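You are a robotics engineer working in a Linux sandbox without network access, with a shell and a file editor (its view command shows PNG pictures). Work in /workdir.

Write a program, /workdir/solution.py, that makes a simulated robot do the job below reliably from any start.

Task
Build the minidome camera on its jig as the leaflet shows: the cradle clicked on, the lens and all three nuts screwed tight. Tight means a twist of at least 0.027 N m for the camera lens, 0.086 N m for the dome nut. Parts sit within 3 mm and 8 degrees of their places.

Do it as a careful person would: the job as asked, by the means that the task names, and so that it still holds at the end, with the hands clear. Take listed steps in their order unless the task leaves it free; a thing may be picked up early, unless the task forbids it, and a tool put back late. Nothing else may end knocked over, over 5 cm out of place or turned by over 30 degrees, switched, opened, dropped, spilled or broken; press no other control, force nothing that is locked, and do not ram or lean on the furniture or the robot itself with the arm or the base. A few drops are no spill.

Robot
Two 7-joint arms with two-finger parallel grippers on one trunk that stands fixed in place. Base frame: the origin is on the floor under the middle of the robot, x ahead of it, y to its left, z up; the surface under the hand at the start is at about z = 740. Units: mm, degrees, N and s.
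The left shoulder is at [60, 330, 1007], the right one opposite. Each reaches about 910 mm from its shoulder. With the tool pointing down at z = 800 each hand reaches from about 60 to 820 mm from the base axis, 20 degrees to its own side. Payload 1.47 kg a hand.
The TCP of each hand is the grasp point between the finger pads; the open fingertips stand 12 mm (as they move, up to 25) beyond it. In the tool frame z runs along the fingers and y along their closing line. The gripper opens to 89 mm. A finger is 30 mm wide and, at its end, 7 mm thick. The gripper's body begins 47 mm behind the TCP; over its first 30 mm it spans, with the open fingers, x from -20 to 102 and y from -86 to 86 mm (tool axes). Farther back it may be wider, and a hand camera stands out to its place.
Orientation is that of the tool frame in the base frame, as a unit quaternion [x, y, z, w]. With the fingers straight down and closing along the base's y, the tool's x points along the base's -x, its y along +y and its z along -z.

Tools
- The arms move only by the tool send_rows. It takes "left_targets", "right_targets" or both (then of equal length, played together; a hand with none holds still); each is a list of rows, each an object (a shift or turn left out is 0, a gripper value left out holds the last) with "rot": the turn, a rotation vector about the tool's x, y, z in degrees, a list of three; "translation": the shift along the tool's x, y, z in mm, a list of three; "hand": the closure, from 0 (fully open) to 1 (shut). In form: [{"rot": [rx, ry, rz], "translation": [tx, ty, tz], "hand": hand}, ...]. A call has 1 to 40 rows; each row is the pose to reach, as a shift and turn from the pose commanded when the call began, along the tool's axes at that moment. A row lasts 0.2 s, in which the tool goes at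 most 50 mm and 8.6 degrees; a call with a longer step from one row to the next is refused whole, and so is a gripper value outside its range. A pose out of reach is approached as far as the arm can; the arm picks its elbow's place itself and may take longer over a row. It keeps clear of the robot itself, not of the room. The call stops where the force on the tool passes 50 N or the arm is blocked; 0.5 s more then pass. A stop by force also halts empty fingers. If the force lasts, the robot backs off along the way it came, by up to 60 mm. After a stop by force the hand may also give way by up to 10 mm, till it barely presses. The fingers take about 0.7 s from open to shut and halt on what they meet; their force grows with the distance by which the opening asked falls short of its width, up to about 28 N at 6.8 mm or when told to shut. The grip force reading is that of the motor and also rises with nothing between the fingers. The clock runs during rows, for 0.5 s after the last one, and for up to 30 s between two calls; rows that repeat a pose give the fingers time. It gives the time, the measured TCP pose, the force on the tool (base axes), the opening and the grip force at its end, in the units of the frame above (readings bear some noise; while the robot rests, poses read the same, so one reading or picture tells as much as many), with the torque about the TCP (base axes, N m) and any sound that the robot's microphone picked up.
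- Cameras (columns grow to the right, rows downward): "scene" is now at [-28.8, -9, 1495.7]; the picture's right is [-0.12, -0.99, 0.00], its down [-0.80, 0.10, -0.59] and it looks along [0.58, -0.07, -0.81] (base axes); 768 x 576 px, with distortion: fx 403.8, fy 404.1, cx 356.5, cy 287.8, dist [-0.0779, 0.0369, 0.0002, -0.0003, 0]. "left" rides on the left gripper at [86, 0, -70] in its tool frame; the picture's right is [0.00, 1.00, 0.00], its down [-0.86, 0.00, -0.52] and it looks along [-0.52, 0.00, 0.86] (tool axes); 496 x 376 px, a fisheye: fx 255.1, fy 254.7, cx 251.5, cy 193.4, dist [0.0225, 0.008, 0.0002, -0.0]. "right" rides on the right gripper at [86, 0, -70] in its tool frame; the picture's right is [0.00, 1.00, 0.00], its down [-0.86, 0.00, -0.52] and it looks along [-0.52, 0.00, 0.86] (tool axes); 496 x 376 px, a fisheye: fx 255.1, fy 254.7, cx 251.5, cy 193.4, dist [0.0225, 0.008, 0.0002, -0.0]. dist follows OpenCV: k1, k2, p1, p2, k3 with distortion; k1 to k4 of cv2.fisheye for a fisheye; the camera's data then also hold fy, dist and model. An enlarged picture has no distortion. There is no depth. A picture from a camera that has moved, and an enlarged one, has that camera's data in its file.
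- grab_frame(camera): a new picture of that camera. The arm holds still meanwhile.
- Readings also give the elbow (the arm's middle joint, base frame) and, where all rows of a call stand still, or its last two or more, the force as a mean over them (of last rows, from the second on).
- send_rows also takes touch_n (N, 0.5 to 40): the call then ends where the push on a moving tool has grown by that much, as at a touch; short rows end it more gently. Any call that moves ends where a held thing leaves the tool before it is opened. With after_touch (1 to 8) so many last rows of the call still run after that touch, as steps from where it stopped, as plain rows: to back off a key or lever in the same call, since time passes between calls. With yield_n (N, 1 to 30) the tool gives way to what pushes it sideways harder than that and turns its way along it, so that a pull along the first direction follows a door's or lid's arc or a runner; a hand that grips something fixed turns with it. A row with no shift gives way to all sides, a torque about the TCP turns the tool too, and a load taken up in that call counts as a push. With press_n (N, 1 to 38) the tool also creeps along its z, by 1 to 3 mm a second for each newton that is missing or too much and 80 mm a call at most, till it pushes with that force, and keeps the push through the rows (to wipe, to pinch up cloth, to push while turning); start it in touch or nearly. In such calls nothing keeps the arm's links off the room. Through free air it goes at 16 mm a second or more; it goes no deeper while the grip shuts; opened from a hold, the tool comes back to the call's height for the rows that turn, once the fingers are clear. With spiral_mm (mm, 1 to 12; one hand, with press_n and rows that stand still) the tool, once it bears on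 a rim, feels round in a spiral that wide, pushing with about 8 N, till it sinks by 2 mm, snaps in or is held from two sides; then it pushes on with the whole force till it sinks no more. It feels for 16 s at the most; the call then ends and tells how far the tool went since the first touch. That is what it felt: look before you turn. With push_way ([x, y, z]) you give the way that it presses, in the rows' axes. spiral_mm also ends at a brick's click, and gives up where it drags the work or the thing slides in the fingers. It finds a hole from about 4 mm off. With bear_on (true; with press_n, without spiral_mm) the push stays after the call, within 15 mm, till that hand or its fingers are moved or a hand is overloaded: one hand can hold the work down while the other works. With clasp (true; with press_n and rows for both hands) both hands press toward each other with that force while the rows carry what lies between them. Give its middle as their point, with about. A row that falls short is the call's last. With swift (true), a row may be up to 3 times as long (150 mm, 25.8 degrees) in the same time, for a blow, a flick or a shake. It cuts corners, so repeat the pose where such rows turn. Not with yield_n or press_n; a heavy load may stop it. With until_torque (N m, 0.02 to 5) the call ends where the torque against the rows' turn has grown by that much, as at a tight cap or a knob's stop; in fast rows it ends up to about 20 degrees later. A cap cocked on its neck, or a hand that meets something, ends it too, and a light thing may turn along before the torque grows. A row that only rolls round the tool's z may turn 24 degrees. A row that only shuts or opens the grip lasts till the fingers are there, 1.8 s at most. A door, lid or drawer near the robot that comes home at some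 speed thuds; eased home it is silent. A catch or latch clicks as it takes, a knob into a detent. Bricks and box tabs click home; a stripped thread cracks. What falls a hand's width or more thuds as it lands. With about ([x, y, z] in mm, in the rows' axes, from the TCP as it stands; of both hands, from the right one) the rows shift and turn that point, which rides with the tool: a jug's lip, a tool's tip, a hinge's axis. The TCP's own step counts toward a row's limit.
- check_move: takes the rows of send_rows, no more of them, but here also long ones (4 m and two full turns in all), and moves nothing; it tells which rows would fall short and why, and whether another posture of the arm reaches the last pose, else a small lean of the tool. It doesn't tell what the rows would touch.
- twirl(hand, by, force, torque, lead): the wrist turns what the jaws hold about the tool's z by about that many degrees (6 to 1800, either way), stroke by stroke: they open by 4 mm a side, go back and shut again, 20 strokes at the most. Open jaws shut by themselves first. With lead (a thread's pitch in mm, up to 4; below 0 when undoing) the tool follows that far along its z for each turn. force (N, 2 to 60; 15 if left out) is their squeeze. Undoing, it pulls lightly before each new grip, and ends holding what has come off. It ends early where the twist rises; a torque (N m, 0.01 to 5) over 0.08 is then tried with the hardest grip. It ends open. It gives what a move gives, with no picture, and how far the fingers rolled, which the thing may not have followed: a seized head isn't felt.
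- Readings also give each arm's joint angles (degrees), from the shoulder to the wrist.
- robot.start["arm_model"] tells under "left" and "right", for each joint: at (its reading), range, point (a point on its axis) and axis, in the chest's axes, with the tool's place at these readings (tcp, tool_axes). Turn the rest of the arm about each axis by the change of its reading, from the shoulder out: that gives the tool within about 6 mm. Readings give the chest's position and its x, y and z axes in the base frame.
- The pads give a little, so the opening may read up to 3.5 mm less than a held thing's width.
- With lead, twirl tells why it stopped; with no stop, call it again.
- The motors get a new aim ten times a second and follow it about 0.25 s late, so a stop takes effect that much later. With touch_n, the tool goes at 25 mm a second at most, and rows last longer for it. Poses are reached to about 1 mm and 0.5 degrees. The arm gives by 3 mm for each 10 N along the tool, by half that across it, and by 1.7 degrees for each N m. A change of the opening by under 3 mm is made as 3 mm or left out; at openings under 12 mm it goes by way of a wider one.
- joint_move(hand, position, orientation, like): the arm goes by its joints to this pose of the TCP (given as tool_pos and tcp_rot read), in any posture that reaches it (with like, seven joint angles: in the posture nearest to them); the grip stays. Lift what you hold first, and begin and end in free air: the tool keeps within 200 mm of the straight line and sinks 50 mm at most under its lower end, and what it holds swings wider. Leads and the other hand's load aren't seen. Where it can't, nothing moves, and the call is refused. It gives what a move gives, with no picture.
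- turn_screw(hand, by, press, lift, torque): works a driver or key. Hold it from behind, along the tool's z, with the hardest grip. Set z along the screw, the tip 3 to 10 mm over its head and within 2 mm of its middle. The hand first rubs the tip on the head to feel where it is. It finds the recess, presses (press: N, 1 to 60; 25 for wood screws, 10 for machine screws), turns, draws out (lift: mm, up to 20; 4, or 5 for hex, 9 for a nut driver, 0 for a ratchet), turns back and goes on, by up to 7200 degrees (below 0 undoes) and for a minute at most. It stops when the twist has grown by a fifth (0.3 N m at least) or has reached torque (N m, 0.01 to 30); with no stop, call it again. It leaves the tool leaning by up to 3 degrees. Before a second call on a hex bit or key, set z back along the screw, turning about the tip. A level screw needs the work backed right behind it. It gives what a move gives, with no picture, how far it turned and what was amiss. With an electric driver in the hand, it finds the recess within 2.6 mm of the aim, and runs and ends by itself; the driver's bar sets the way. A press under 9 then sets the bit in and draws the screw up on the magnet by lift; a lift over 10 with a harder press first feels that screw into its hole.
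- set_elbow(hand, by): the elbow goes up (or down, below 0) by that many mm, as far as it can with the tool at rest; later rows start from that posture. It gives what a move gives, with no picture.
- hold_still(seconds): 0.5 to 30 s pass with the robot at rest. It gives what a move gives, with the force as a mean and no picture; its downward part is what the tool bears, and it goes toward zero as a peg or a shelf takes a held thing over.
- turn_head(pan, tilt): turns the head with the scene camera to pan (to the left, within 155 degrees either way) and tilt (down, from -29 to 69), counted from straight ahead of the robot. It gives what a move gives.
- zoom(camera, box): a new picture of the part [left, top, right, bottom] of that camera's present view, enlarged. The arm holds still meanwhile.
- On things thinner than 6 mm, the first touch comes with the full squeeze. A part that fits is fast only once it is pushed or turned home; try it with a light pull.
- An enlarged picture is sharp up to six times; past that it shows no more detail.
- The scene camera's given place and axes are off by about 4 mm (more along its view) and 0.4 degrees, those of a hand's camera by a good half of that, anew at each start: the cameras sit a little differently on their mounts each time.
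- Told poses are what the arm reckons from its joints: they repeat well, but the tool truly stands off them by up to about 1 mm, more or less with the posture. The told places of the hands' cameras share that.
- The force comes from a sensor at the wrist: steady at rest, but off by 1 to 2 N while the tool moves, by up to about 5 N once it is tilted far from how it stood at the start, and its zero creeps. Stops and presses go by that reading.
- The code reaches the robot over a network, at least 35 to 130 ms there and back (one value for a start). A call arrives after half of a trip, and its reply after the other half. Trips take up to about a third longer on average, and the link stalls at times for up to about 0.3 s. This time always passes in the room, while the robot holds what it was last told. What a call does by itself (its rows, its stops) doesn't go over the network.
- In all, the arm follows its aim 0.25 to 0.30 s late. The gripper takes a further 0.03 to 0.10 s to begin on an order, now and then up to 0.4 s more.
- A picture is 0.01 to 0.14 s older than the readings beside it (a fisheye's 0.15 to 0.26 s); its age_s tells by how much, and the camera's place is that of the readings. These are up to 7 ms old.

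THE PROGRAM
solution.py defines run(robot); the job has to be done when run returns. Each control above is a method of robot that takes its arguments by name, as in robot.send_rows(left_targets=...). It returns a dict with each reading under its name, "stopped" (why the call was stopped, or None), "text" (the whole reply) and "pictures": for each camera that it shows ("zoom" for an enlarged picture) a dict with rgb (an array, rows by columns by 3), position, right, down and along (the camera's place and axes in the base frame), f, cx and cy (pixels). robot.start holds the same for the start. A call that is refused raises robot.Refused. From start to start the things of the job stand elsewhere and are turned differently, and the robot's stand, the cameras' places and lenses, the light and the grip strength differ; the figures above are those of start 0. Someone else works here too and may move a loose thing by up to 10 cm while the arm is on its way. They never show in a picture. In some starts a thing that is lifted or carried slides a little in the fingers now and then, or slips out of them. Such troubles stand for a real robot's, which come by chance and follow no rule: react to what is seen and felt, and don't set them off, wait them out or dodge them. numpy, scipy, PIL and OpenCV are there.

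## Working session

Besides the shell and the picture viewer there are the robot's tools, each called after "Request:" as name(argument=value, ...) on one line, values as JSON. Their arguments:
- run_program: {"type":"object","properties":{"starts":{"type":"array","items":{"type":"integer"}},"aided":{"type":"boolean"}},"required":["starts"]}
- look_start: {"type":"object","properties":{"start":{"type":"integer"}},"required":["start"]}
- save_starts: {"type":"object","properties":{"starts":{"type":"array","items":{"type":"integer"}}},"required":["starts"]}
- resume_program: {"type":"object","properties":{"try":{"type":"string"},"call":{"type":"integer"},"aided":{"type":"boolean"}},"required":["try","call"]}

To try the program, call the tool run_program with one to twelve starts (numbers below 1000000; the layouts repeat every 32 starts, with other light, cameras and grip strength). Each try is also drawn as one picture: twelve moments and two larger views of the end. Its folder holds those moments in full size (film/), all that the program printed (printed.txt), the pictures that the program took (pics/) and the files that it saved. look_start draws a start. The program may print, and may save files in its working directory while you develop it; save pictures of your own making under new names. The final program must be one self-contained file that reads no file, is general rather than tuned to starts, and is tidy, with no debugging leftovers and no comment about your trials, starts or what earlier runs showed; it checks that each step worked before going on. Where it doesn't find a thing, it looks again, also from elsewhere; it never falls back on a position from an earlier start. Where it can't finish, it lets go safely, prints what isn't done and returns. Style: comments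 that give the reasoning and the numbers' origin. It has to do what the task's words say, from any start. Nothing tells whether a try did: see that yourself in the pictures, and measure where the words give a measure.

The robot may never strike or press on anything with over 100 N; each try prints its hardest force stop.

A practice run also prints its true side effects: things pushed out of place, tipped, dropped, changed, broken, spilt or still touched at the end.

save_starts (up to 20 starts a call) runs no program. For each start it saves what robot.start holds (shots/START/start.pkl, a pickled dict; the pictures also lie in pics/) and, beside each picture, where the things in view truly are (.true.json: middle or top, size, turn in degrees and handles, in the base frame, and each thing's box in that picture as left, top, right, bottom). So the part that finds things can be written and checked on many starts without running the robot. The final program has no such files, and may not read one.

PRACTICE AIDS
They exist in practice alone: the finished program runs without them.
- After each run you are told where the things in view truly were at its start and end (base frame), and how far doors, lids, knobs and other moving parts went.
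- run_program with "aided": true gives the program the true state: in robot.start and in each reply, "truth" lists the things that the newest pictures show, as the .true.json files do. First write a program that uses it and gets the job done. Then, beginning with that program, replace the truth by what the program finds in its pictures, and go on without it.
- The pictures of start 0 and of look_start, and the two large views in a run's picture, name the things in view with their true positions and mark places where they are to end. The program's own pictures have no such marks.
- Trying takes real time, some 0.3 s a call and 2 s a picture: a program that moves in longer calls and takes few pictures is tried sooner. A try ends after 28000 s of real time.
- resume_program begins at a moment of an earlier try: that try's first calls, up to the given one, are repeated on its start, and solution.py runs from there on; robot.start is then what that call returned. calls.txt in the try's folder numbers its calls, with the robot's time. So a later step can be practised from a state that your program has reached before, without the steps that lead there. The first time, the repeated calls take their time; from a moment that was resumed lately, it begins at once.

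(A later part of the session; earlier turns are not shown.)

```bash
cd /workdir && sed -n 1,240p src/80_job.py
```

```text
# ---------------------------------------------------------------- the job

PARKED = {'right': shift(350, -305, 1180), 'left': shift(350, 330, 1180)}      # high, out of the head's view
TILTS = (0, 8, -8, 16, -16, 24, -24, 32, -32)       # a hand that leans reaches 4 mm farther for each degree
WHIMS = (0, 90, -90, 45, 140, -140, -45, 0)         # each new try at a step prefers another turn of the hand


class Job:
    def __init__(self, robot):
        self.robot, self.troubles = robot, (Trouble, robot.Refused)
        self.right, self.left = self.arms = Arm(robot, 'right'), Arm(robot, 'left')
        # The wall is not seen yet. It can be no nearer than the right arm reaches now, or when it hangs plain.
        links = self.right.chain.link_balls(self.right.joints)
        self.bench = Bench(min((links[:, 1] - links[:, 3]).min() - 1, self.right.chain.shoulder[1] - 150))
        self.correction = np.eye(4)       # from where the head's camera sees things to where they are
        self.stale = False                # things may have moved since the head last looked
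        self.current = None               # the loose part being dealt with
        self.whim = self.pan = 0

    # ------------------------------------------------------------ getting about

    def travel(self, arm, joints):
        route = self.bench.space().route(arm.chain, arm.joints, joints, arm.opening)
        if route is None:
            raise Trouble(f'no free way for the {arm.side} arm')
        arm.parked = False
        for posture in route:
            arm.jump(posture)

    def park(self, *arms):
        for arm in arms:
            if not arm.parked:
                self.travel(arm, arm.posture(PARKED[arm.side] @ turn(z=-90) @ DOWN))
                arm.parked = True

    def visit(self, arm, joints):
        self.park(*[other for other in self.arms if other is not arm])
        self.travel(arm, joints)

    def withdraw(self, arm):
        """Straight up, until the fingertips are above the finished camera (84 mm)."""
        if arm.aim[2, 3] < TABLE + 124:
            arm.go(raised(arm.aim, TABLE + 125 - arm.aim[2, 3]), rest=0)

    def nearest(self, place):
        return sorted(self.arms, key=lambda arm: norm(arm.chain.shoulder - place))

    def overlook(self, place, back):
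        """Brings a hand to where its camera sees a place well. Returns its arm, or None if neither gets there."""
        space = self.bench.space()
        ways = sorted((180, 90, -90), key=lambda way: abs(wrapped(way - 180 - self.whim)))
        for lean, arm, way in itertools.product((0, 20, 40), self.nearest(place), ways):
            tool = upright(place, bearing(arm.chain.shoulder, place)) @ turn(y=-lean) @ turn(z=way) @ DOWN
            for joints in space.postures(arm.chain, tool @ shift(z=-back), FULLY_OPEN):
                self.visit(arm, joints)
                arm.grip(FULLY_OPEN)
                return arm
        return None

    # ------------------------------------------------------------ getting ready

    def overview(self):
        """Enlarged pictures of the whole bench from the head."""
        self.park(self.left, self.right)
        self.robot.turn_head(pan=self.pan, tilt=50)
        whole = View(self.robot.grab_frame(camera='scene')['pictures']['scene'])
        windows = [whole.window(np.array([x, y, TABLE]), radius)
                   for x, radius in ((430, 185), (760, 200)) for y in (-480, -170, 140, 400)]
        views = [View(self.robot.zoom(camera='scene', box=window)['pictures']['zoom']) for window in windows]
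        for view in views:
            view.pose = self.correction @ view.pose
        return views

    def find_jig(self):
        """The head's camera is off by up to 2 cm on the bench; the hand's camera tells by how much, at the jig."""
        bench, arm = self.bench, self.right
        self.pan = -8 + self.whim / 10
        views = self.overview()
        survey = Survey(views)
        seen, support = survey.jig()
        if support < PRESENT:
            raise Trouble('the jig is not to be seen')
        bench.wall = survey.wall(seen)
        over = shift(seen[0, 3] - 110, seen[1, 3] + 30, TABLE + 200) @ turn(z=-30 - abs(self.whim) / 5) @ DOWN
        self.visit(arm, arm.posture(over))
        arm.calibrate()
        bench.jig, _, support = sight(arm.look(seen[:3, 3], 125), JIG, seen, 30, arm.hand_solids(), turns=(0,))
        if support < PRESENT:
            raise Trouble("the hand's camera does not make out the jig")
        self.correction = bench.jig @ inverse(seen)
        for view in views:
            view.pose = self.correction @ view.pose
        bench.take_stock(views)
        self.stale = False

    def feel_bench(self, arm):
        """Touches the bench near the jig: the heights that an arm reckons are off by up to a millimetre."""
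        aim = self.bench.jig[:2, 3] + [-abs(self.whim), self.whim]
        spot = min(self.bench.free_spots(arm, 20), key=lambda spot: norm(spot - aim))
        opening = 20.0
        on_bench = upright([*spot, TABLE + tip_depth(opening)], 180) @ DOWN
        self.visit(arm, arm.posture(raised(on_bench, BACK_OFF)))
        if not arm.calibrate():
            raise Trouble(f'the {arm.side} camera does not make out the fingers')
        arm.go(raised(on_bench, 25), opening, rest=0)
        arm.feel(raised(on_bench, 5), 3, mm=5)
        arm.feel(raised(on_bench, -4), 3)
        error = on_bench[2, 3] - arm.tool[2, 3]
        if abs(error) > 3:
            raise Trouble(f'the bench was felt {error:.1f} mm from where it should be')
        arm.level, arm.aim = arm.level + error, raised(arm.aim, error)
        self.withdraw(arm)

    # ------------------------------------------------------------ finding parts

    def examine(self, arm, thing, distance, rests=()):
        """Looks at a thing with the hand's camera. Returns whether it is within distance of its believed place."""
        view = arm.look(thing.middle(), thing.kind.radius + distance + 10)
        return thing.observe(view, distance, arm.hand_solids() + self.bench.blockers(thing.middle(), thing), rests)

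    def peer(self, thing):
        """Makes sure of a doubtful part, from close by. Returns whether it is there."""
        bench = self.bench
        bench.loose = [other for other in bench.loose if other.sure or other.kind is not thing.kind]
        arm = self.overlook(thing.pose[:3, 3], BACK_OFF + 30)
        if arm and self.examine(arm, thing, 40, bench.rests(thing)):
            thing.sure = True
            bench.loose.insert(0, thing)
            bench.map_fixtures()
        return thing.sure

    def whereabouts(self, kind):
        """Where a part may be: where the head saw it, where it was lost, and what only the hands' cameras see."""
        bench = self.bench
        yield from bench.in_the_way()
        yield from [thing for thing in bench.loose if thing.kind is kind and thing.sure]
        for lead in [lead for lead in reversed(bench.leads) if lead.kind is kind][:3]:
            yield Thing(kind, lead.pose, sure=False, level=False)
        yield from bench.hints(kind, bench.survey)
        for place in itertools.product((450, 750), (-300, 0, 300), (TABLE,)):
            arm = self.overlook(np.array(place), 220)
            if arm:
                yield from bench.hints(kind, Survey([arm.look(np.array(place), 220)]))

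    def find(self, kind):
        """The part to deal with next: one that is in the way on the jig, or else one of this kind."""
        if self.stale or not any(thing.kind is kind and thing.sure for thing in self.bench.loose):
            self.bench.take_stock(self.overview())
            self.stale = False
        for thing in self.whereabouts(kind):
            if thing.sure or self.peer(thing):
                return thing
        raise Trouble(f'the {kind.name} is nowhere to be seen')

    # ------------------------------------------------------------ taking and carrying

    def plan_to_seat(self, thing):
        kind, seat, space = thing.kind, self.bench.seat_of(thing.kind), self.bench.space(thing)
        goals = [seat @ turn(z=yaw) for yaw in range(0, 360, kind.period or 15)]
        # The fingers pass between the studs with the sealing ring, and stay beside the dome with a nut.
        every = {SEAL: 60, NUT: 180}.get(kind)

        def suits(tool):
            return every is None or abs(wrapped(yaw_of(inverse(seat) @ tool @ DOWN), every)) < 8

        if not kind.period:
            thing.pose = thing.pose @ turn(z=yaw_of(seat) - yaw_of(thing.pose))
        for tilt, arm in itertools.product(TILTS[:{SEAL: 9, NUT: 7}.get(kind, 3)], self.arms):
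            plan = best_plan(arm, space, thing, grasps(kind, tilt), goals, kind.guide + HOVER, self.whim, suits)
            if plan:
                return plan
        return None

    def plan_to_bench(self, thing):
        """A plan that puts the part on a free spot from where the right hand can take it straight down."""
        kind = thing.kind
        goals = [upright([*spot, TABLE], yaw_of(thing.pose) + yaw)
                 for spot in self.bench.free_spots(self.right, kind.radius, thing) for yaw in (0, 60, -60)]
        for lenience in (0.0, FINGER_MARGIN + 0.5):
            space = self.bench.space(thing, lenience)
            for tilt, arm in itertools.product((*TILTS, 40, -40, 50, -50), self.nearest(thing.pose[:3, 3])):
                plan = best_plan(arm, space, thing, grasps(kind, tilt), goals, 10.0, self.whim)
                if plan:
                    return plan
        raise Trouble(f'no way to take the {kind.name}')

    def take(self, thing, plan):
        """Looks twice on the way down, and grips. Returns False if what it sees calls for another plan."""
        arm, kind, bench = plan.arm, thing.kind, self.bench
        clear, level = kind.height - kind.tip, thing.level      # that far back, the fingertips are above the part
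        self.visit(arm, plan.joints)
        arm.grip(gape(kind))
        for distance, back in ((16, clear + 8), (5, clear + 3)):
            if not self.examine(arm, thing, distance, bench.rests(thing)):
                raise Trouble(f'the {kind.name} is not where it was')
            space, at_part = bench.space(thing, plan.lenience + 1), thing.pose @ plan.hold
            if (thing.level != level or bench.is_home(thing) or space.finger_slack(at_part, gape(kind)) < 0
                    or not space.allows(arm.chain, arm.joints, errand(space, thing, plan.hold, plan.goal, plan.hover))):
                self.withdraw(arm)
                bench.map_fixtures()
                return False
            arm.go(at_part @ shift(z=-back), rest=2 if distance > 5 else 0)
        arm.feel(at_part, 6, mm=4)
        if norm(gap(arm.tool, at_part)[:3]) > 1.5:
            raise Trouble(f'the fingers met something at the {kind.name}')
        arm.grip(*kind.grips)
        arm.load, thing.held = thing, inverse(arm.tool) @ thing.pose
        thing.held[1, 3] = inverse(plan.hold)[1, 3]      # the fingers have drawn it to their middle
        return True

    def move(self, arm, poses, **options):
        """Leads the load through poses."""
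        thing = arm.load
        try:
            if arm.holds():
                arm.follow([pose @ inverse(thing.held) for pose in poses], **options)
        finally:
            thing.pose = arm.tool @ thing.held
        if not arm.holds():
            raise Trouble(f'the fingers, at {arm.opening:.1f} mm, do not hold the {thing.kind.name}')

    def bring(self, arm, end):
        thing = arm.load
        self.move(arm, carrying(self.bench.space(thing), thing, inverse(thing.held), end), rest=2)

    def lower(self, arm, goal, height):
        """Feels the load down to a height above its goal. Returns the height that it got to."""
        thing = arm.load
        arm.feel(raised(goal, height) @ inverse(thing.held))
        thing.pose = arm.tool @ thing.held
        return thing.pose[2, 3] - goal[2, 3]

    def let_go(self, arm, thing):
        arm.grip(gape(thing.kind))
        arm.load = thing.held = None
        arm.go(raised(arm.aim, thing.kind.height - thing.kind.tip + 15), mm=15, rest=2)

    def set_down(self, arm):
        """Puts the load down at its haven."""
        thing = arm.load
```

```bash
cd /workdir && sed -n 240,470p src/80_job.py; cat dev/tap.py dev/offline.py dev/log.py
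```

```text
        thing = arm.load
        self.bring(arm, raised(thing.haven, 10))
        self.lower(arm, thing.haven, -3)
        thing.pose, thing.level = thing.haven, True
        self.let_go(arm, thing)
        self.withdraw(arm)

    # ------------------------------------------------------------ putting parts together

    def align(self, arm, goal):
        """Sees the load and what takes it in one picture. Returns the goal anew."""
        thing, bench = arm.load, self.bench
        kind, hand = thing.kind, arm.hand_solids()
        view = arm.look(goal[:3, 3] + [0, 0, kind.guide + HOVER / 2 + kind.height / 3], kind.radius + 24)
        thing.pose, thing.level = arm.tool @ thing.held, True
        if not thing.observe(view, 5, hand) or lean_of(thing.pose) > 10:
            raise Trouble(f'the {kind.name} is not in the fingers as it was taken')
        thing.held = inverse(arm.tool) @ thing.pose
        before = bench.seat_of(kind)
        under = None if kind is BASE else bench.under(kind)
        if under is None:
            pose, _, support = sight(view, JIG, bench.jig, 4, hand + bench.blockers(thing.middle()))
            bench.jig = pose if support > PRESENT else bench.jig
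        else:
            solids, blockers = ((CLOSED, thing.solids()) if kind is NUT
                                else (under.kind.solids, bench.blockers(under.middle(), under)))
            pose, _, support = sight(view, solids, under.pose, 4, hand + blockers, (0,) if under.kind.period else None)
            under.pose = pose if support > PRESENT else under.pose
        return bench.seat_of(kind) @ inverse(before) @ goal

    def insert(self, arm, goal):
        """Feels the load down into its seat. If it stands on the rim, it looks again, and then tries round about."""
        thing = arm.load
        kind = thing.kind
        stop = max(kind.drop, kind.proud) + (1.0 if kind is LENS else 2.0)      # the lens has but 2 mm of lead-in
        around = [*polar(1.0, np.arange(0, 360, 90)).T, *polar(2.0, np.arange(0, 360, 60)).T]
        for number, offset in enumerate([(0, 0), (0, 0), *around]):
            if number < 2:
                goal = self.align(arm, goal)
            aim = shift(*offset) @ goal
            self.move(arm, between(arm.aim @ thing.held, raised(aim, kind.guide + 3), mm=4))
            if self.lower(arm, aim, kind.drop or -2) < stop:
                break
            self.move(arm, between(thing.pose, raised(aim, kind.guide + (3 if number else HOVER)), mm=5), rest=2)
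        else:
            raise Trouble(f'the {kind.name} does not go in')
        arm.load = None       # from here on it stays where it is, whatever happens
        if kind.thread:
            arm.go(raised(arm.aim @ thing.held, -0.5) @ turn(z=-FIRST_TURN) @ inverse(thing.held))
        self.let_go(arm, thing)
        thing.pose, thing.level = raised(aim, kind.proud), True
        if not self.examine(arm, thing, 4):
            raise Trouble(f'the {kind.name} is not where it was put')
        self.withdraw(arm)

    def mount(self, kind):
        """Puts a part in its place. One that is out of reach for that, askew or in the way goes to the bench first."""
        for _ in range(10):
            thing = self.current = self.find(kind)
            if self.bench.is_home(thing):
                self.bench.build_in(thing)
                self.current = None
                return thing
            to_seat = thing.kind is kind and thing.level and self.plan_to_seat(thing)
            plan = to_seat or self.plan_to_bench(thing)
            if not self.take(thing, plan):
                continue
            thing.haven = thing.pose if to_seat else plan.goal
            if to_seat:
                self.bring(plan.arm, raised(plan.goal, plan.hover))
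                self.insert(plan.arm, plan.goal)
            else:
                self.set_down(plan.arm)
        raise Trouble(f'the {kind.name} does not get to its place')

    def stand_by(self, thing, home, holds, opening, swings):
        """Brings the fingers just above a built-in part and sights it. holds gives the hand's poses for a tilt."""
        space = self.bench.space(thing)
        for tilt, arm, swing in itertools.product(TILTS[:7], self.arms, swings):
            stance = best_stance(arm, space, home, holds(tilt), opening, swing, self.whim)
            if stance:
                self.visit(arm, stance.joints)
                arm.go(raised(home @ stance.hold, 24), opening, rest=2)
                self.inspect(arm, thing)
                home[:2, 3] = thing.pose[:2, 3]
                return stance
        raise Trouble(f'no way to get at the {thing.kind.name}')

    def inspect(self, arm, thing):
        """Sights a built-in part. Returns whether it is as high as it should be, and level."""
        believed = thing.pose.copy()
        there = self.examine(arm, thing, 4)
        believed[:2, 3], as_believed = thing.pose[:2, 3], thing.level
        thing.pose, thing.level = believed, True
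        if not there:
            raise Trouble(f'the {thing.kind.name} is not in its place')
        return as_believed

    def home_of(self, thing):
        return raised(thing.pose, self.bench.jig[2, 3] + thing.kind.seat - thing.pose[2, 3])

    def click(self, cradle):
        """Presses the cradle's rim with the fingertips; in the grip it would slide before it snaps, at about 22 N."""
        opening, home = 21.3, self.home_of(cradle)      # that opening puts the middle of each fingertip on the rim
        stance = self.stand_by(cradle, home, lambda tilt: [pinch(opening, CRADLE.height, way, tilt) for way in SIDES],
                               opening, swings=(0,))
        arm, on_rim = stance.arm, home @ stance.hold
        arm.go(raised(on_rim, 7), rest=0)
        arm.feel(raised(on_rim, -2), 3, mm=2)
        press = {'push_way': (-on_rim[2, :3]).round(3).tolist()}
        for force in (26, 35):
            arm.follow([arm.aim], rest=9, press_n=force, yield_n=2, **press)
            snapped = 'snap' in arm.heard
            if snapped:
                break
        for force in (14, 2):      # eased off, as the wrist would otherwise spring sideways
            arm.follow([arm.aim], rest=6, press_n=force, yield_n=1, **press)
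        proud = arm.tool[2, 3] - on_rim[2, 3]
        self.withdraw(arm)
        if not snapped and proud > CRADLE.proud / 2:
            raise Trouble('the sensor cradle has not clicked on')
        cradle.pose = home

    def screw(self, thing, tight):
        """Runs a lens or nut down and, if asked, tightens it. Returns how far the tightening turned it."""
        kind, home = thing.kind, self.home_of(thing)

        def holds(tilt):
            if kind is LENS:
                return grasps(kind, tilt)
            # Set 4 mm outward, the turning fingers keep clear of the dome.
            return [shift(4) @ pinch(kind.width, kind.tip, way, tilt) for way in (0, 180)]

        stance = self.stand_by(thing, home, holds, kind.width + AJAR, kind.thread.swings)
        arm, strokes, turned = stance.arm, Strokes(stance, thing, home), 0.0
        arm.feel(strokes.tool(0), 6, mm=4)
        if norm(gap(arm.tool, strokes.tool(0))[:3]) > 1.5:
            raise Trouble(f'the fingers met something at the {kind.name}')
        # The count is spent first: strokes that are cut short must not be made twice.
        blind, thing.free_turn, thing.pose = thing.free_turn, 0, raised(home, 0.3)
        strokes.run_down(blind)
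        if tight:
            turned = strokes.tighten()
        arm.play(strokes.arc(0, strokes.ajar, step=25.1), swift=True)
        arm.go(raised(arm.aim, 24), rest=2)
        if tight and not self.inspect(arm, thing):
            raise Trouble(f'the {kind.name} is tight but not home')
        self.withdraw(arm)
        return turned

    # ------------------------------------------------------------ the whole of it

    def recover(self):
        """Frees the hands: a load goes back to where it can lie, and the fingers open and rise."""
        self.stale = True
        if self.current:
            self.bench.leads.append(Thing(self.current.kind, self.current.pose))
            self.current = None
        for arm in self.arms:
            if arm.holds():
                self.set_down(arm)
            elif not arm.parked:
                self.release(arm)

    def release(self, arm):
        arm.grip(min(arm.opening + AJAR, FULLY_OPEN))
        arm.load = None
        self.withdraw(arm)

    def persist(self, step, *details):
        """Carries out a step, and after any trouble frees the hands and begins it anew."""
        for number, whim in enumerate(WHIMS):
            self.whim = whim
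            try:
                if number:
                    self.recover()
                return step(*details)
            except self.troubles as trouble:
                print('Trouble:', trouble)
        raise Trouble('no further way to try')

    def build(self, to_do):
        """Follows the leaflet, striking each step off the list when it is done."""
        self.persist(self.find_jig)
        for arm in self.arms:
            self.persist(self.feel_bench, arm)
        for kind in ORDER:
            thing = self.persist(self.mount, kind)
            if kind is CRADLE:
                self.persist(self.click, thing)
            if kind.thread:
                # A nut tightened alone would lever the cover up, so all three are only run down at first.
                self.persist(self.screw, thing, kind is LENS)
            to_do.pop(0)
        # Each nut presses the cover down and may ease the others: go round until none of them takes up much more.
        steady = 0
        for nut in self.bench.built[-3:] * 4:
            steady = steady + 1 if self.persist(self.screw, nut, True) < 40 else 1
            if steady == 3:
                return to_do.pop(0)

    def leave(self):
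        """Takes the hands away; what one still holds is put down, at its haven or else straight below."""
        with contextlib.suppress(*self.troubles):
            self.recover()
        for arm in self.arms:
            with contextlib.suppress(*self.troubles):
                if arm.holds():
                    arm.feel(raised(arm.aim, TABLE - arm.aim[2, 3]), mm=4)
                    self.release(arm)
            with contextlib.suppress(*self.troubles):
                self.park(arm)


def run(robot):
    job = Job(robot)
    to_do = [f'the {kind.name}' for kind in ORDER] + ['tightening the nuts']
    try:
        job.build(to_do)
    except Trouble as trouble:
        print('Stopped:', trouble)
    finally:
        job.leave()
        print('Not done: ' + ', '.join(to_do) if to_do else 'The camera is built.')
# ---- development taps (not part of the final program)
import pickle, time, traceback, os, io
np.set_printoptions(precision=2, suppress=True, linewidth=200)
class Tap:
    def __init__(self, robot, first=0):
        self.real, self.start, self.Refused, self.n, self.last, self.truth, self.t = robot, robot.start, robot.Refused, first, None, None, 0
    def __getattr__(self, name):
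        def call(**k):
            o = getattr(self.real, name)(**k); self.n += 1; self.t = o.get('t', self.t)
            if name in ('zoom', 'grab_frame'):
                self.truth = o.get('truth'); return o
            h = k.get('hand') or ('left' if 'left_targets' in k else 'right')
            rows = k.get(h + '_targets'); extra = {a: b for a, b in k.items() if not a.endswith('targets') and a not in ('hand', 'position', 'orientation', 'like')}
            what = '%d rows%s' % (len(rows), ' hand %.2f' % rows[-1]['hand'] if 'hand' in rows[-1] else '') if rows else name
            dq = ' dq %.0f' % np.abs(np.array(o[h + '_joint angles']) - k['like']).max() if 'like' in k else ''
            print('  %3d %5.0fs %s %s %s%s -> %s F%s Tz%.3f w%.1f/%.0f %s' % (self.n, o['t'], h[0], what, extra or '', dq, o[h + '_tool_pos'], o[h + '_force'], o[h + '_ft_torque'][2], o[h + '_width'], o[h + '_finger_force'], (o['stopped'] or '').replace('the force on the tool changed by as much as was asked; the commanded pose now lies on the row\'s line, as far along as the tool got', 'TOUCH')[:150]), *['%s=%s' % (a, b) for a, b in o.items() if a.replace(h + '_', '') not in KNOWN and not a.startswith(('left_', 'right_', 'left j', 'right j', 'stopped'))])
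            self.last = o
            return o
        return call
KNOWN = 'stopped,text,t,tool_pos,tcp_rot,force,ft_torque,width,finger_force,joint angles,elbow,chest position,chest axes,head pan, tilt,pictures,truth'.split(',') + ['head pan, tilt']
NAMES = {id(k.solids): k.name.split()[-1] if k is not INFRARED else 'ir' for k in ORDER}; NAMES[id(JIG)] = 'jig'; NAMES[id(CLOSED)] = 'closed'
SHOTS, TAP, KEEP, STOP, T0, _depth, _seen = {}, [], False, 99, time.time(), [0], []
def _record(view, solids, before, pose, blockers, **more):
    name = NAMES.get(id(solids), 'other'); n = TAP[0].n
    im = SHOTS.setdefault(n, np.ascontiguousarray((255 * (view.rgb[::-1, ::-1, ::-1] / 255.) ** .7).astype(np.uint8)))
    for old in [k for k in SHOTS if k < n]: del SHOTS[old]
    t = Trace(view, solids, pose, blockers, 7); t.match(pose, 1.5)
    for p, w, o in zip(t.pixels, t.weight, t.offset):
        cv2.circle(im, tuple(np.round((view.size - 1 - p) * 16).astype(int)), 16, (0, 255, 0) if w > 0 and abs(o) < 1.2 else (0, 0, 255), -1, cv2.LINE_AA, 4)
    cv2.putText(im, str(n), (4, 24), 0, .8, (255, 0, 255), 2); cv2.imwrite('o%03d.jpg' % n, im)
    if KEEP: pickle.dump(dict(rgb=view.rgb, pose=view.pose, focus=view.focus, centre=view.centre, name=name, at=pose, before=before, blockers=[(s.profile, s.at, s.core, s.square) for s in blockers], **more), open('v%03d_%s.pkl' % (n, name), 'wb'))
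_sight, _locate, _fit = sight, locate, fit
def sight(view, solids, pose, distance, blockers, *a, **k):
    _depth[0] += 1; out = _sight(view, solids, pose, distance, blockers, *a, **k); _depth[0] -= 1
    if _depth[0]: _seen.append(('L', out[1], out[2])); return out
    _record(view, solids, pose, out[1], blockers)
    print('      sight %d %s %s moved %s rise %.2f sup %.2f' % (TAP[0].n, NAMES.get(id(solids)), out[0][:3, 3], gap(pose, out[0])[[0, 1, 5]], out[1][2, 3] - pose[2, 3], out[2])); return out
def locate(view, solids, *a, **k):
    _depth[0] += 1; out = _locate(view, solids, *a, **k); _depth[0] -= 1
    if _depth[0] == 1 and a[2] is FREE: _seen.append(('S', *out))
    if not _depth[0] and view.silhouettes: print('      calibrate %.2f %s' % (out[1], gap(inverse(CAMERA_MOUNT), out[0])))
    return out
def fit(view, solids, pose, spread, *a, **k):
    out = _fit(view, solids, pose, spread, *a, **k)
    if _depth[0] == 1: _seen.append(('F', *out))
    return out
_observe = Thing.observe
def observe(self, view, distance, blockers, rests=()):
    before, state, c0 = self.pose.copy(), dict(level=self.level, bias=self.bias, held=self.held, rests=rests, distance=distance), time.process_time(); _seen.clear()
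    _depth[0] += 1; ok = _observe(self, view, distance, blockers, rests); _depth[0] -= 1
    _depth[0] += 2; _record(view, self.kind.solids, before, slid(view, self.pose, self.middle(), self.bias) if ok else max(_seen, key=lambda s: s[2])[1], blockers, **state); _depth[0] -= 2
    print('      see %d %s %s %s%s %s moved %s | %s | %.1fs' % (TAP[0].n, NAMES[id(self.kind.solids)], 'held' if self.held is not None else 'loose' if len(rests) else 'set', 'ok' if ok else 'MISSING', '' if self.level else ' ASKEW %.1f' % lean_of(self.pose), self.pose[:3, 3], gap(before, self.pose)[[0, 1, 2, 5]],
          ' '.join('%s %.2f z%+.1f' % (w, s, p[2, 3] - before[2, 3]) + (' l%.1f' % lean_of(inverse(before) @ p) if w != 'L' else '') for w, p, s in _seen), time.process_time() - c0))
    return ok
Thing.observe = observe
KINDS = {k.name: k for k in ORDER}
class _P(pickle.Pickler):
    def persistent_id(self, o): return o.name if isinstance(o, Kind) else None
class _U(pickle.Unpickler):
    def persistent_load(self, name): return KINDS[name]
def save_state(job, name):
    b = job.bench; d = dict(n=TAP[0].n, jig=b.jig, wall=b.wall, loose=[vars(t) for t in b.loose], built=[vars(t) for t in b.built], corr=job.correction, pan=job.pan, arms=[(a.mount, a.level, a.parked) for a in job.arms])
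    if name.startswith('0'): d.update(fixtures=[(h, m.astype(np.float16)) for h, m in b.fixtures], start={k: v for k, v in TAP[0].start.items() if k != 'truth'})
    _P(open('state_%s.pkl' % name, 'wb')).dump(d)
def read_state(folder, name):
    import glob
    d = _U(open(glob.glob('/workdir/runs/%s/state_0*.pkl' % folder.split('+')[0])[0], 'rb')).load(); d.update(_U(open('/workdir/runs/%s/state_%s.pkl' % (folder.split('+')[-1], name), 'rb')).load())
    return d
def fill_state(job, d):
    def thing(v): t = Thing(v['kind'], v['pose']); vars(t).update(v); return t
    b = job.bench; b.jig, b.wall, b.fixtures, b.survey = d['jig'], d['wall'], [(h, m.astype(float)) for h, m in d['fixtures']], True
    b.loose, b.built, job.correction, job.pan, job.stale = [thing(v) for v in d['loose']], [thing(v) for v in d['built']], d['corr'], d['pan'], True
    for a, m in zip(job.arms, d['arms']): a.mount, a.level, a.parked = m
def load_state(robot, folder, name):
    d = read_state(folder, name); tap = Tap(robot, d['n']); now = robot.start; tap.start = d['start']; TAP[:] = [tap]; job = Job(tap); fill_state(job, d)
    o = now if 'right_tool_pos' in now else tap.hold_still(seconds=0.5)
    for a in job.arms: a.note(o); a.aim = a.tool.copy()
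    return job
class Enough(Exception): pass
_persist = Job.persist
def persist(self, step, *details):
    b = self.bench
    if step.__name__ == 'mount':
        if len(b.built) >= STOP: save_state(self, '%d_stop' % len(b.built)); raise Enough
        save_state(self, '%d_%s' % (len(b.built), NAMES[id(details[0].solids)]))
    print('==', step.__name__, *[NAMES[id(getattr(d, 'kind', d).solids)] if isinstance(d, (Thing, Kind)) else getattr(d, 'side', d) for d in details], 'after call', TAP[0].n, 't %.0f real %.0f' % (TAP[0].t, time.time() - T0))
    out = _persist(self, step, *details)
    if step.__name__ == 'screw': print('   TURNED %.0f' % out)
    if step.__name__ == 'feel_bench': print('   level %.2f' % details[0].level)
    return out
Job.persist = persist
_stock = Bench.take_stock
def take_stock(self, views):
    _stock(self, views); print('   stock', ' '.join('%s%s(%.0f,%.0f)' % (NAMES[id(t.kind.solids)], '' if t.sure else '?', *t.pose[:2, 3]) for t in self.loose), 'MISSING' * (len(self.loose) + len(self.built) < 12), 'wall %.0f' % self.wall)
    im = (self.survey.rgb * .8).astype(np.uint8)
    for (h, m), c in zip(self.fixtures, ((0, 255, 0), (255, 255, 0), (255, 0, 0))): im[(m == 0) ^ ndimage.binary_erosion(m == 0, iterations=2)] = c
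    cv2.imwrite('map%03d.jpg' % TAP[0].n, im[::-1, ::-1, ::-1])
Bench.take_stock = take_stock
_lower = Job.lower
def lower(self, arm, goal, height):
    h = _lower(self, arm, goal, height); print('      lowered to %.1f' % h); return h
Job.lower = lower
_twist = Strokes.twist
def twist(self):
    t = _twist(self); print('        twist %.3f at %.0f' % (t, self.angle)); return t
Strokes.twist = twist
_best_plan, _best_stance = best_plan, best_stance
def best_plan(arm, space, thing, *a, **k):
    t0 = time.process_time(); p = _best_plan(arm, space, thing, *a, **k)
    if p: print('   plan', arm.side, 'tilt %.0f' % lean_of(p.hold @ DOWN), '%.1fs' % (time.process_time() - t0), 'yaw', round(yaw_of(thing.pose @ p.hold @ DOWN)), '->', round(yaw_of(p.goal @ p.hold @ DOWN)), 'goal', p.goal[:3, 3], p.joints.round(), 'lenient' * bool(p.lenience))
    return p
def best_stance(arm, space, pose, *a, **k):
    p = _best_stance(arm, space, pose, *a, **k)
    if p: print('   stance', arm.side, 'tilt %.0f' % lean_of(p.hold @ DOWN), 'swing', p.swing, 'yaw', round(yaw_of(pose @ p.hold @ DOWN)), p.joints.round())
    return p
_run = run
def run(robot):
    global T0
    T0 = time.time(); TAP.append(Tap(robot))
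    try: _run(TAP[0])
    except Enough: pass
    except Exception: print('CRASH', traceback.format_exc()[-900:])
    print('END t %.0f real %.0f' % (TAP[0].t, time.time() - T0))
"""offline Job from saved states: exec(open('dev/offline.py').read()); job = offline_job('025_start9', '9_stop')"""
__file__ = '/workdir/dev/lib.py'
exec(open('/workdir/dev/lib.py').read())
_t = open('/workdir/dev/tap.py').read(); exec(_t[_t.index('KINDS = '):_t.index('def load_state')])
def offline_job(folder, name):
    d = read_state(folder, name)
    class R: start = d['start']; Refused = KeyError
    job = Job(R); fill_state(job, d); return job
"""log.py run[_start] [-a] -> concise log"""
import sys, glob, re
for f in sorted(glob.glob('/workdir/runs/%s*/printed.txt' % sys.argv[1])):
    print('#####', f.split('/')[-2])
    for l in open(f):
        l = l.rstrip()
        call = re.match(r' +\d+ +\d+s [lr] ', l)
        if '-a' in sys.argv: print(l[:190])
        elif '-s' in sys.argv:
            if re.search('Trouble|CRASH|END|Not done|built|ASKEW|MISSING|TURNED|left the tool|lenient|Stopped|Error', l) or (call and 'stopped' in l and 'TOUCH' not in l): print(l[:190])
        elif not call and 'twist' not in l or call and ('heard' in l or 'stopped' in l and 'TOUCH' not in l): print(l[:170])
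```

```bash
cd /workdir && python3 dev/log.py 025_start0 | cut -c1-170 | head -130
```

```text
##### 025_start0
== find_jig after call 0 t 0 real 0
      calibrate 0.88 [-1.39 -1.06 -0.28 -0.    0.    0.15]
      sight 17 jig [652.02 -39.78 752.  ] moved [-4.04 -5.61 -0.02] rise 1.52 sup 0.89
   stock base(453,-53) cover(737,-191) ring(751,151) board(609,177) ir(361,-315) nut(666,-344) nut(710,-382) nut(577,-160) cradle(543,69) block(341,188) hood(840,-314) le
== feel_bench right after call 17 t 19 real 37
      calibrate 0.88 [-1.4  -1.1  -0.33  0.    0.    0.14]
   level -0.20
== feel_bench left after call 25 t 45 real 51
      calibrate 0.92 [-0.05  0.33  1.63  0.   -0.    0.02]
   level 0.40
== mount base after call 34 t 58 real 60
   plan right tilt 0 0.1s yaw -177 -> 0 goal [649.67 -39.78 752.  ] [ 35.   9.  -0. 124.   0.  46.  32.]
      see 38 base loose ok [451.27 -52.65 740.  ] moved [-1.26  0.59  0.   -0.13] | L 0.86 z+0.2 F 0.86 z+0.2 l0.1 | 1.1s
      see 40 base loose ok [451.46 -52.72 740.  ] moved [ 0.19 -0.08  0.   -0.07] | L 0.83 z+0.2 F 0.83 z+0.2 l0.2 | 1.1s
      see 46 base held ok [649.08 -39.89 775.6 ] moved [ 0.01 -0.02  0.   -0.19] | L 0.84 z+0.2 F 0.83 z+0.2 l0.1 | 0.8s
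      sight 46 jig [650.39 -39.07 752.  ] moved [-1.63  0.71  0.  ] rise 0.62 sup 0.85
      lowered to 0.9
      see 51 base set ok [648.21 -39.03 752.  ] moved [ 0.17  0.04  0.   -0.15] | L 0.84 z+0.3 F 0.85 z+0.3 l0.2 | 0.7s
== mount ring after call 52 t 91 real 89
   plan left tilt 0 0.1s yaw 120 -> 120 goal [648.21 -39.03 764.  ] [ 17.  51.   0.  55.  -0.  73. -44.]
      see 56 ring loose ok [747.94 152.1  752.  ] moved [-3.41  1.24  0.    0.  ] | L 0.91 z+0.1 F 0.91 z-0.0 l0.2 | 0.2s
      see 58 ring loose ok [747.86 152.24 752.  ] moved [-0.08  0.14  0.    0.  ] | L 0.85 z-0.1 F 0.84 z-0.0 l0.4 | 0.1s
      see 63 ring held ok [647.64 -38.82 781.5 ] moved [-0.36  0.26  0.    0.  ] | L 0.92 z+0.3 F 0.91 z+0.1 l0.5 | 0.1s
      sight 63 base [647.87 -38.07 752.  ] moved [-0.34  0.96  0.17] rise 0.08 sup 0.85
      lowered to 3.0
      see 68 ring set ok [647.22 -37.39 764.  ] moved [-0.65  0.69  0.    0.  ] | L 0.76 z+0.0 F 0.76 z+0.1 l0.2 | 0.1s
== mount board after call 69 t 114 real 110
   plan left tilt 0 0.1s yaw -120 -> 180 goal [647.87 -38.07 764.  ] [ 15.  25.  -0. 101.  -0.  55.  75.]
      see 72 board loose ok [606.88 178.39 740.  ] moved [-2.34  1.19  0.    0.17] | L 0.86 z-0.9 F 0.90 z+0.2 l0.9 | 0.2s
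      see 74 board loose ok [606.48 177.98 740.  ] moved [-0.39 -0.42  0.    0.09] | L 0.85 z-0.9 F 0.90 z-0.3 l0.8 | 0.2s
      see 79 board held ok [648.05 -38.41 785.3 ] moved [ 0.01 -0.17  0.   -0.04] | L 0.78 z-1.0 F 0.77 z-1.2 l0.8 | 0.2s
      sight 79 base [647.82 -38.01 752.  ] moved [-0.05  0.07  0.  ] rise 0.03 sup 0.86
      lowered to 1.7
      see 84 board set ok [648.1  -38.66 764.  ] moved [ 0.28 -0.65  0.   -0.18] | L 0.86 z-1.6 F 0.84 z-0.4 l1.3 | 0.3s
== mount cradle after call 85 t 136 real 127
   plan right tilt 0 0.0s yaw -176 -> 180 goal [648.1  -38.66 766.  ] [40. 35. -0. 83.  0. 61. 36.]
      see 89 cradle loose ok [539.87  69.9  740.  ] moved [-2.73  0.48  0.   -0.23] | L 0.92 z+0.6 F 0.93 z+0.6 l0.1 | 0.1s
      see 91 cradle loose ok [540.1   70.05 740.  ] moved [ 0.24  0.15  0.   -0.04] | L 0.83 z+0.7 F 0.82 z+0.7 l0.1 | 0.2s
      see 96 cradle held ok [648.16 -38.69 790.1 ] moved [ 0.16 -0.12  0.    0.24] | L 0.68 z+0.6 F 0.68 z+0.6 l0.0 | 0.1s
      sight 96 board [647.26 -39.37 764.  ] moved [-0.84 -0.71  0.06] rise 0.02 sup 0.78
      lowered to 1.3
      see 102 cradle set ok [647.79 -39.53 767.3 ] moved [ 0.54 -0.16  0.   -0.41] | L 0.77 z+0.7 F 0.77 z+0.7 l0.2 | 0.3s
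== click cradle after call 103 t 161 real 151
   stance right tilt 0 swing 0 yaw 179 [26. 42. -0. 71.  0. 67. 27.]
      see 106 cradle set ok [647.87 -39.53 767.3 ] moved [ 0.07 -0.    0.    0.03] | L 0.78 z+0.5 F 0.77 z+0.5 l0.2 | 0.3s
  110   171s r 10 rows {'press_n': 26, 'yield_n': 2, 'push_way': [0.0, -0.0, 1.0]} -> [649.2, -38.4, 810.0] F[-1.9, -1.0, 26.2] Tz0.000 w21.8/2  heard=snap
== mount block after call 113 t 176 real 171
   plan right tilt 0 0.1s yaw -81 -> -91 goal [647.87 -39.53 778.2 ] [ 61.  28.  -0.  95.   0.  57. -37.]
      see 116 block loose ok [340.74 187.62 740.  ] moved [-0.7  -0.21  0.   -0.23] | L 0.94 z+1.3 F 0.92 z+1.2 l0.2 | 0.1s
      see 118 block loose ok [340.7  187.27 740.  ] moved [-0.05 -0.35  0.    0.02] | L 0.89 z+1.2 F 0.89 z+1.2 l0.2 | 0.2s
      see 123 block held ok [647.71 -39.36 798.9 ] moved [ 0.01  0.44  0.   -0.06] | L 0.68 z+0.6 F 0.74 z-0.6 l2.5 | 0.1s
      sight 123 cradle [647.  -40.6 766. ] moved [-0.87 -1.07  0.22] rise 0.78 sup 0.69
      lowered to 0.3
      see 129 block set ok [647.52 -40.97 778.2 ] moved [ 0.52 -0.37  0.   -0.35] | L 0.83 z+1.0 F 0.82 z+1.0 l0.2 | 0.3s
== mount lens after call 130 t 198 real 191
   plan right tilt 0 0.1s yaw 179 -> -151 goal [647.52 -40.97 794.3 ] [  4.  12.  -0. 119.   0.  49.   4.]
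      see 133 lens loose ok [ 556.7  -299.01  740.  ] moved [-0.67 -0.15  0.    0.  ] | L 0.84 z+1.5 F 0.83 z+1.4 l0.3 | 0.1s
      see 135 lens loose ok [ 556.57 -298.73  740.  ] moved [-0.13  0.28  0.    0.  ] | L 0.71 z+0.8 F 0.73 z+1.1 l0.5 | 0.1s
      see 140 lens held ok [646.87 -41.19 812.3 ] moved [-0.28 -0.22  0.    0.  ] | L 0.55 z+0.9 F 0.55 z+0.9 l0.3 | 0.1s
      sight 140 block [646.52 -40.42 778.2 ] moved [-1.    0.55 -0.03] rise 1.20 sup 0.84
      lowered to 1.6
      see 147 lens set ok [647.48 -39.37 796.1 ] moved [0.96 1.05 0.   0.  ] | L 0.72 z+1.1 F 0.72 z+1.0 l0.3 | 0.1s
== screw lens True after call 148 t 222 real 215
   stance right tilt 0 swing 60 yaw -151 [26. 41. -0. 70.  0. 69. -3.]
      see 151 lens set ok [647.14 -40.07 796.1 ] moved [-0.34 -0.71  0.    0.  ] | L 0.76 z+1.3 F 0.77 z+1.2 l0.5 | 0.1s
      see 217 lens set ok [646.64 -40.23 794.6 ] moved [-0.5  -0.15  0.    0.  ] | L 0.73 z+1.0 F 0.74 z+0.9 l0.5 | 0.2s
   TURNED 230
== mount ir after call 218 t 320 real 358
   plan right tilt 0 0.1s yaw -179 -> -165 goal [646.64 -40.23 793.1 ] [ -9. -25.  13. 159.   7.  46.  -3.]
      see 221 ir loose ok [ 360.85 -315.34  740.  ] moved [ 0.18 -0.72  0.   -0.02] | L 0.96 z+0.7 F 0.96 z+0.6 l0.3 | 0.5s
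      see 223 ir loose ok [ 360.74 -315.17  740.  ] moved [-0.1   0.17  0.   -0.01] | L 0.95 z+0.6 F 0.95 z+0.6 l0.2 | 0.5s
      see 228 ir held ok [646.89 -40.12 826.3 ] moved [ 0.09 -0.02  0.    0.17] | L 0.89 z+0.8 F 0.90 z+0.6 l0.3 | 0.4s
      sight 228 lens [647.26 -39.16 794.6 ] moved [0.62 1.06 0.  ] rise 2.24 sup 0.82
      lowered to 0.1
      see 233 ir set ok [647.35 -39.22 793.1 ] moved [ 0.09 -0.06  0.   -0.15] | L 0.96 z+1.1 F 0.96 z+1.0 l0.2 | 0.6s
== mount hood after call 234 t 346 real 384
   plan right tilt 16 0.1s yaw 180 -> 180 goal [ 660. -260.  740.] [  8.  54. -13.  58.  12.  53.  -4.]
      see 237 hood loose ok [ 838.72 -313.87  740.  ] moved [-1.77  0.48  0.    0.  ] | L 0.91 z+1.2 F 0.91 z+1.2 l0.2 | 0.1s
      see 239 hood loose ok [ 838.76 -313.64  740.  ] moved [0.04 0.22 0.   0.  ] | L 0.78 z+1.0 F 0.77 z+1.0 l0.1 | 0.2s
      lowered to -1.7
   plan right tilt 0 0.1s yaw 180 -> -150 goal [647.26 -39.16 801.1 ] [ 7. 31. -0. 91.  0. 58.  7.]
      see 250 hood loose ok [ 660.02 -260.17  740.  ] moved [ 0.02 -0.17  0.    0.  ] | L 0.89 z+1.1 F 0.89 z+1.1 l0.2 | 0.1s
      see 252 hood loose ok [ 659.8  -259.87  740.  ] moved [-0.22  0.3   0.    0.  ] | L 0.82 z+1.1 F 0.82 z+1.1 l0.2 | 0.2s
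      see 257 hood held ok [646.5  -39.59 826.1 ] moved [-1.16 -0.68  0.    0.  ] | L 0.66 z+0.9 F 0.66 z+0.9 l0.2 | 0.1s
      sight 257 lens [646.92 -39.74 794.6 ] moved [-0.34 -0.57  0.  ] rise 2.00 sup 0.65
      lowered to -1.9
      see 262 hood set ok [646.98 -39.64 801.1 ] moved [0.06 0.09 0.   0.  ] | L 0.85 z+1.2 F 0.85 z+1.2 l0.2 | 0.3s
== mount cover after call 263 t 383 real 414
   plan right tilt 0 0.1s yaw -163 -> 180 goal [647.82 -38.01 768.  ] [12. 53. -0. 54.  0. 74. -5.]
      see 266 cover loose ok [ 735.71 -190.53  740.  ] moved [-1.42  0.44  0.    0.03] | L 0.85 z+0.9 F 0.85 z+0.7 l0.3 | 0.4s
      see 268 cover loose ok [ 735.62 -190.5   740.  ] moved [-0.09  0.03  0.    0.01] | L 0.87 z+0.7 F 0.87 z+0.6 l0.3 | 0.3s
      see 273 cover held ok [647.86 -37.92 797.7 ] moved [-0.18  0.01  0.    0.15] | L 0.87 z+0.7 F 0.87 z+0.6 l0.3 | 0.4s
      sight 273 base [646.97 -39.13 752.  ] moved [-0.85 -1.12 -0.25] rise 0.49 sup 0.77
      lowered to 0.2
      see 279 cover set ok [647.12 -38.89 768.  ] moved [0.15 0.24 0.   0.17] | L 0.85 z+0.7 F 0.85 z+0.6 l0.3 | 0.7s
Not done: the dome nut, the dome nut, the dome nut, tightening the nuts
END t 414 real 445
```

```bash
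cd /workdir && python3 dev/log.py 025_start5 | cut -c1-190 | head -50; ls runs/025_start5
```

```text
##### 025_start5
== find_jig after call 0 t 0 real 0
      calibrate 0.91 [-0.52 -0.1  -5.28  0.   -0.    0.16]
      sight 16 jig [649.93 -89.33 752.  ] moved [-3.31 -0.49  0.23] rise 0.11 sup 0.87
   stock base(501,318) cover(679,-271) ring(749,102) board(666,-66) ir(677,-373) nut(806,-174) nut(592,-446) nut(770,-81) cradle(622,161) block(377,79) hood(454,-348) len
== feel_bench right after call 16 t 16 real 35
      calibrate 0.88 [-0.5  -0.18 -5.33  0.   -0.    0.13]
   level 0.00
== feel_bench left after call 24 t 41 real 48
      calibrate 0.94 [-1.35 -1.01  2.77 -0.   -0.    0.19]
   level 0.10
== mount base after call 33 t 55 real 58
Trouble: no way to take the camera board
   stock base(501,318) cover(679,-271) ring(749,102) board?(666,-66) ir(677,-373) nut(806,-174) nut(592,-446) nut(770,-81) cradle(622,161) block(377,79) hood(454,-348) le
      see 48 board loose ok ASKEW 4.4 [664.65 -66.14 752.44] moved [-0.92  0.01  0.44 -1.51] | L 0.74 z+0.6 F 0.85 z+0.4 l4.4 | 0.3s
Trouble: no way to take the camera board
   stock base(501,318) cover(679,-271) ring(749,102) board?(666,-66) ir(677,-373) nut(592,-446) nut(806,-174) nut(770,-81) cradle(622,161) block(377,79) hood(454,-348) le
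      see 63 board loose ok ASKEW 4.1 [664.02 -64.79 750.56] moved [-1.56  1.26 -1.44 -1.54] | L 0.73 z-3.9 F 0.82 z-1.4 l4.1 | 0.3s
Trouble: no way to take the camera board
   stock base(501,318) cover(679,-271) ring(749,102) board?(666,-66) ir(677,-373) nut(592,-446) nut(806,-174) nut(770,-81) cradle(622,161) block(377,79) hood(454,-348) le
      see 78 board loose ok ASKEW 4.9 [662.34 -66.63 748.63] moved [-3.23 -0.58 -3.37 -1.49] | L 0.71 z-2.9 F 0.80 z-3.4 l4.9 | 0.3s
Trouble: no way to take the camera board
   stock base(501,318) cover(679,-271) ring(749,102) board?(666,-66) ir(677,-373) nut(592,-446) nut(806,-174) nut(770,-81) cradle(622,161) block(377,79) hood(454,-348) le
      see 93 board loose ok ASKEW 4.4 [664.54 -66.03 752.78] moved [-1.03  0.01  0.78 -1.37] | L 0.76 z+1.0 F 0.88 z+0.8 l4.4 | 0.3s
Trouble: no way to take the camera board
   stock base(501,318) cover(679,-271) ring(749,102) board?(666,-66) ir(677,-373) nut(592,-446) nut(806,-174) nut(770,-81) cradle(622,161) block(377,79) hood(454,-348) le
      see 108 board loose ok ASKEW 4.2 [663.9  -64.85 750.8 ] moved [-1.64  1.26 -1.2  -1.67] | L 0.73 z-3.7 F 0.82 z-1.2 l4.2 | 0.3s
Trouble: no way to take the camera board
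   stock base(501,318) cover(679,-271) ring(749,102) board?(666,-66) ir(677,-373) nut(592,-446) nut(806,-174) nut(770,-81) cradle(622,161) block(377,79) hood(454,-348) le
      see 123 board loose ok ASKEW 5.1 [663.14 -66.25 750.39] moved [-2.42 -0.1  -1.61 -0.54] | L 0.71 z+1.5 F 0.78 z-1.6 l5.1 | 0.3s
Trouble: no way to take the camera board
   stock base(501,318) cover(679,-271) ring(749,102) board?(666,-66) ir(677,-373) nut(592,-446) nut(806,-174) nut(770,-81) cradle(622,161) block(377,79) hood(454,-348) le
      see 138 board loose ok ASKEW 5.0 [662.28 -66.71 748.61] moved [-3.27 -0.56 -3.39 -1.45] | L 0.71 z-3.0 F 0.81 z-3.4 l5.0 | 0.3s
Trouble: no way to take the camera board
Stopped: no further way to try
Not done: the dome base, the sealing ring, the camera board, the sensor cradle, the sensor block, the camera lens, the infrared ring, the lens hood, the dome cover, the d
END t 180 real 230
calls.txt
film
film.png
map016.jpg
map045.jpg
map060.jpg
map075.jpg
map090.jpg
map105.jpg
map120.jpg
map135.jpg
o016.jpg
o048.jpg
o063.jpg
o078.jpg
o093.jpg
o108.jpg
o123.jpg
o138.jpg
pics
printed.txt
solution.py
state_0_base.pkl
v016_jig.pkl
v048_board.pkl
v063_board.pkl
v078_board.pkl
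v093_board.pkl
v108_board.pkl
v123_board.pkl
v138_board.pkl
```

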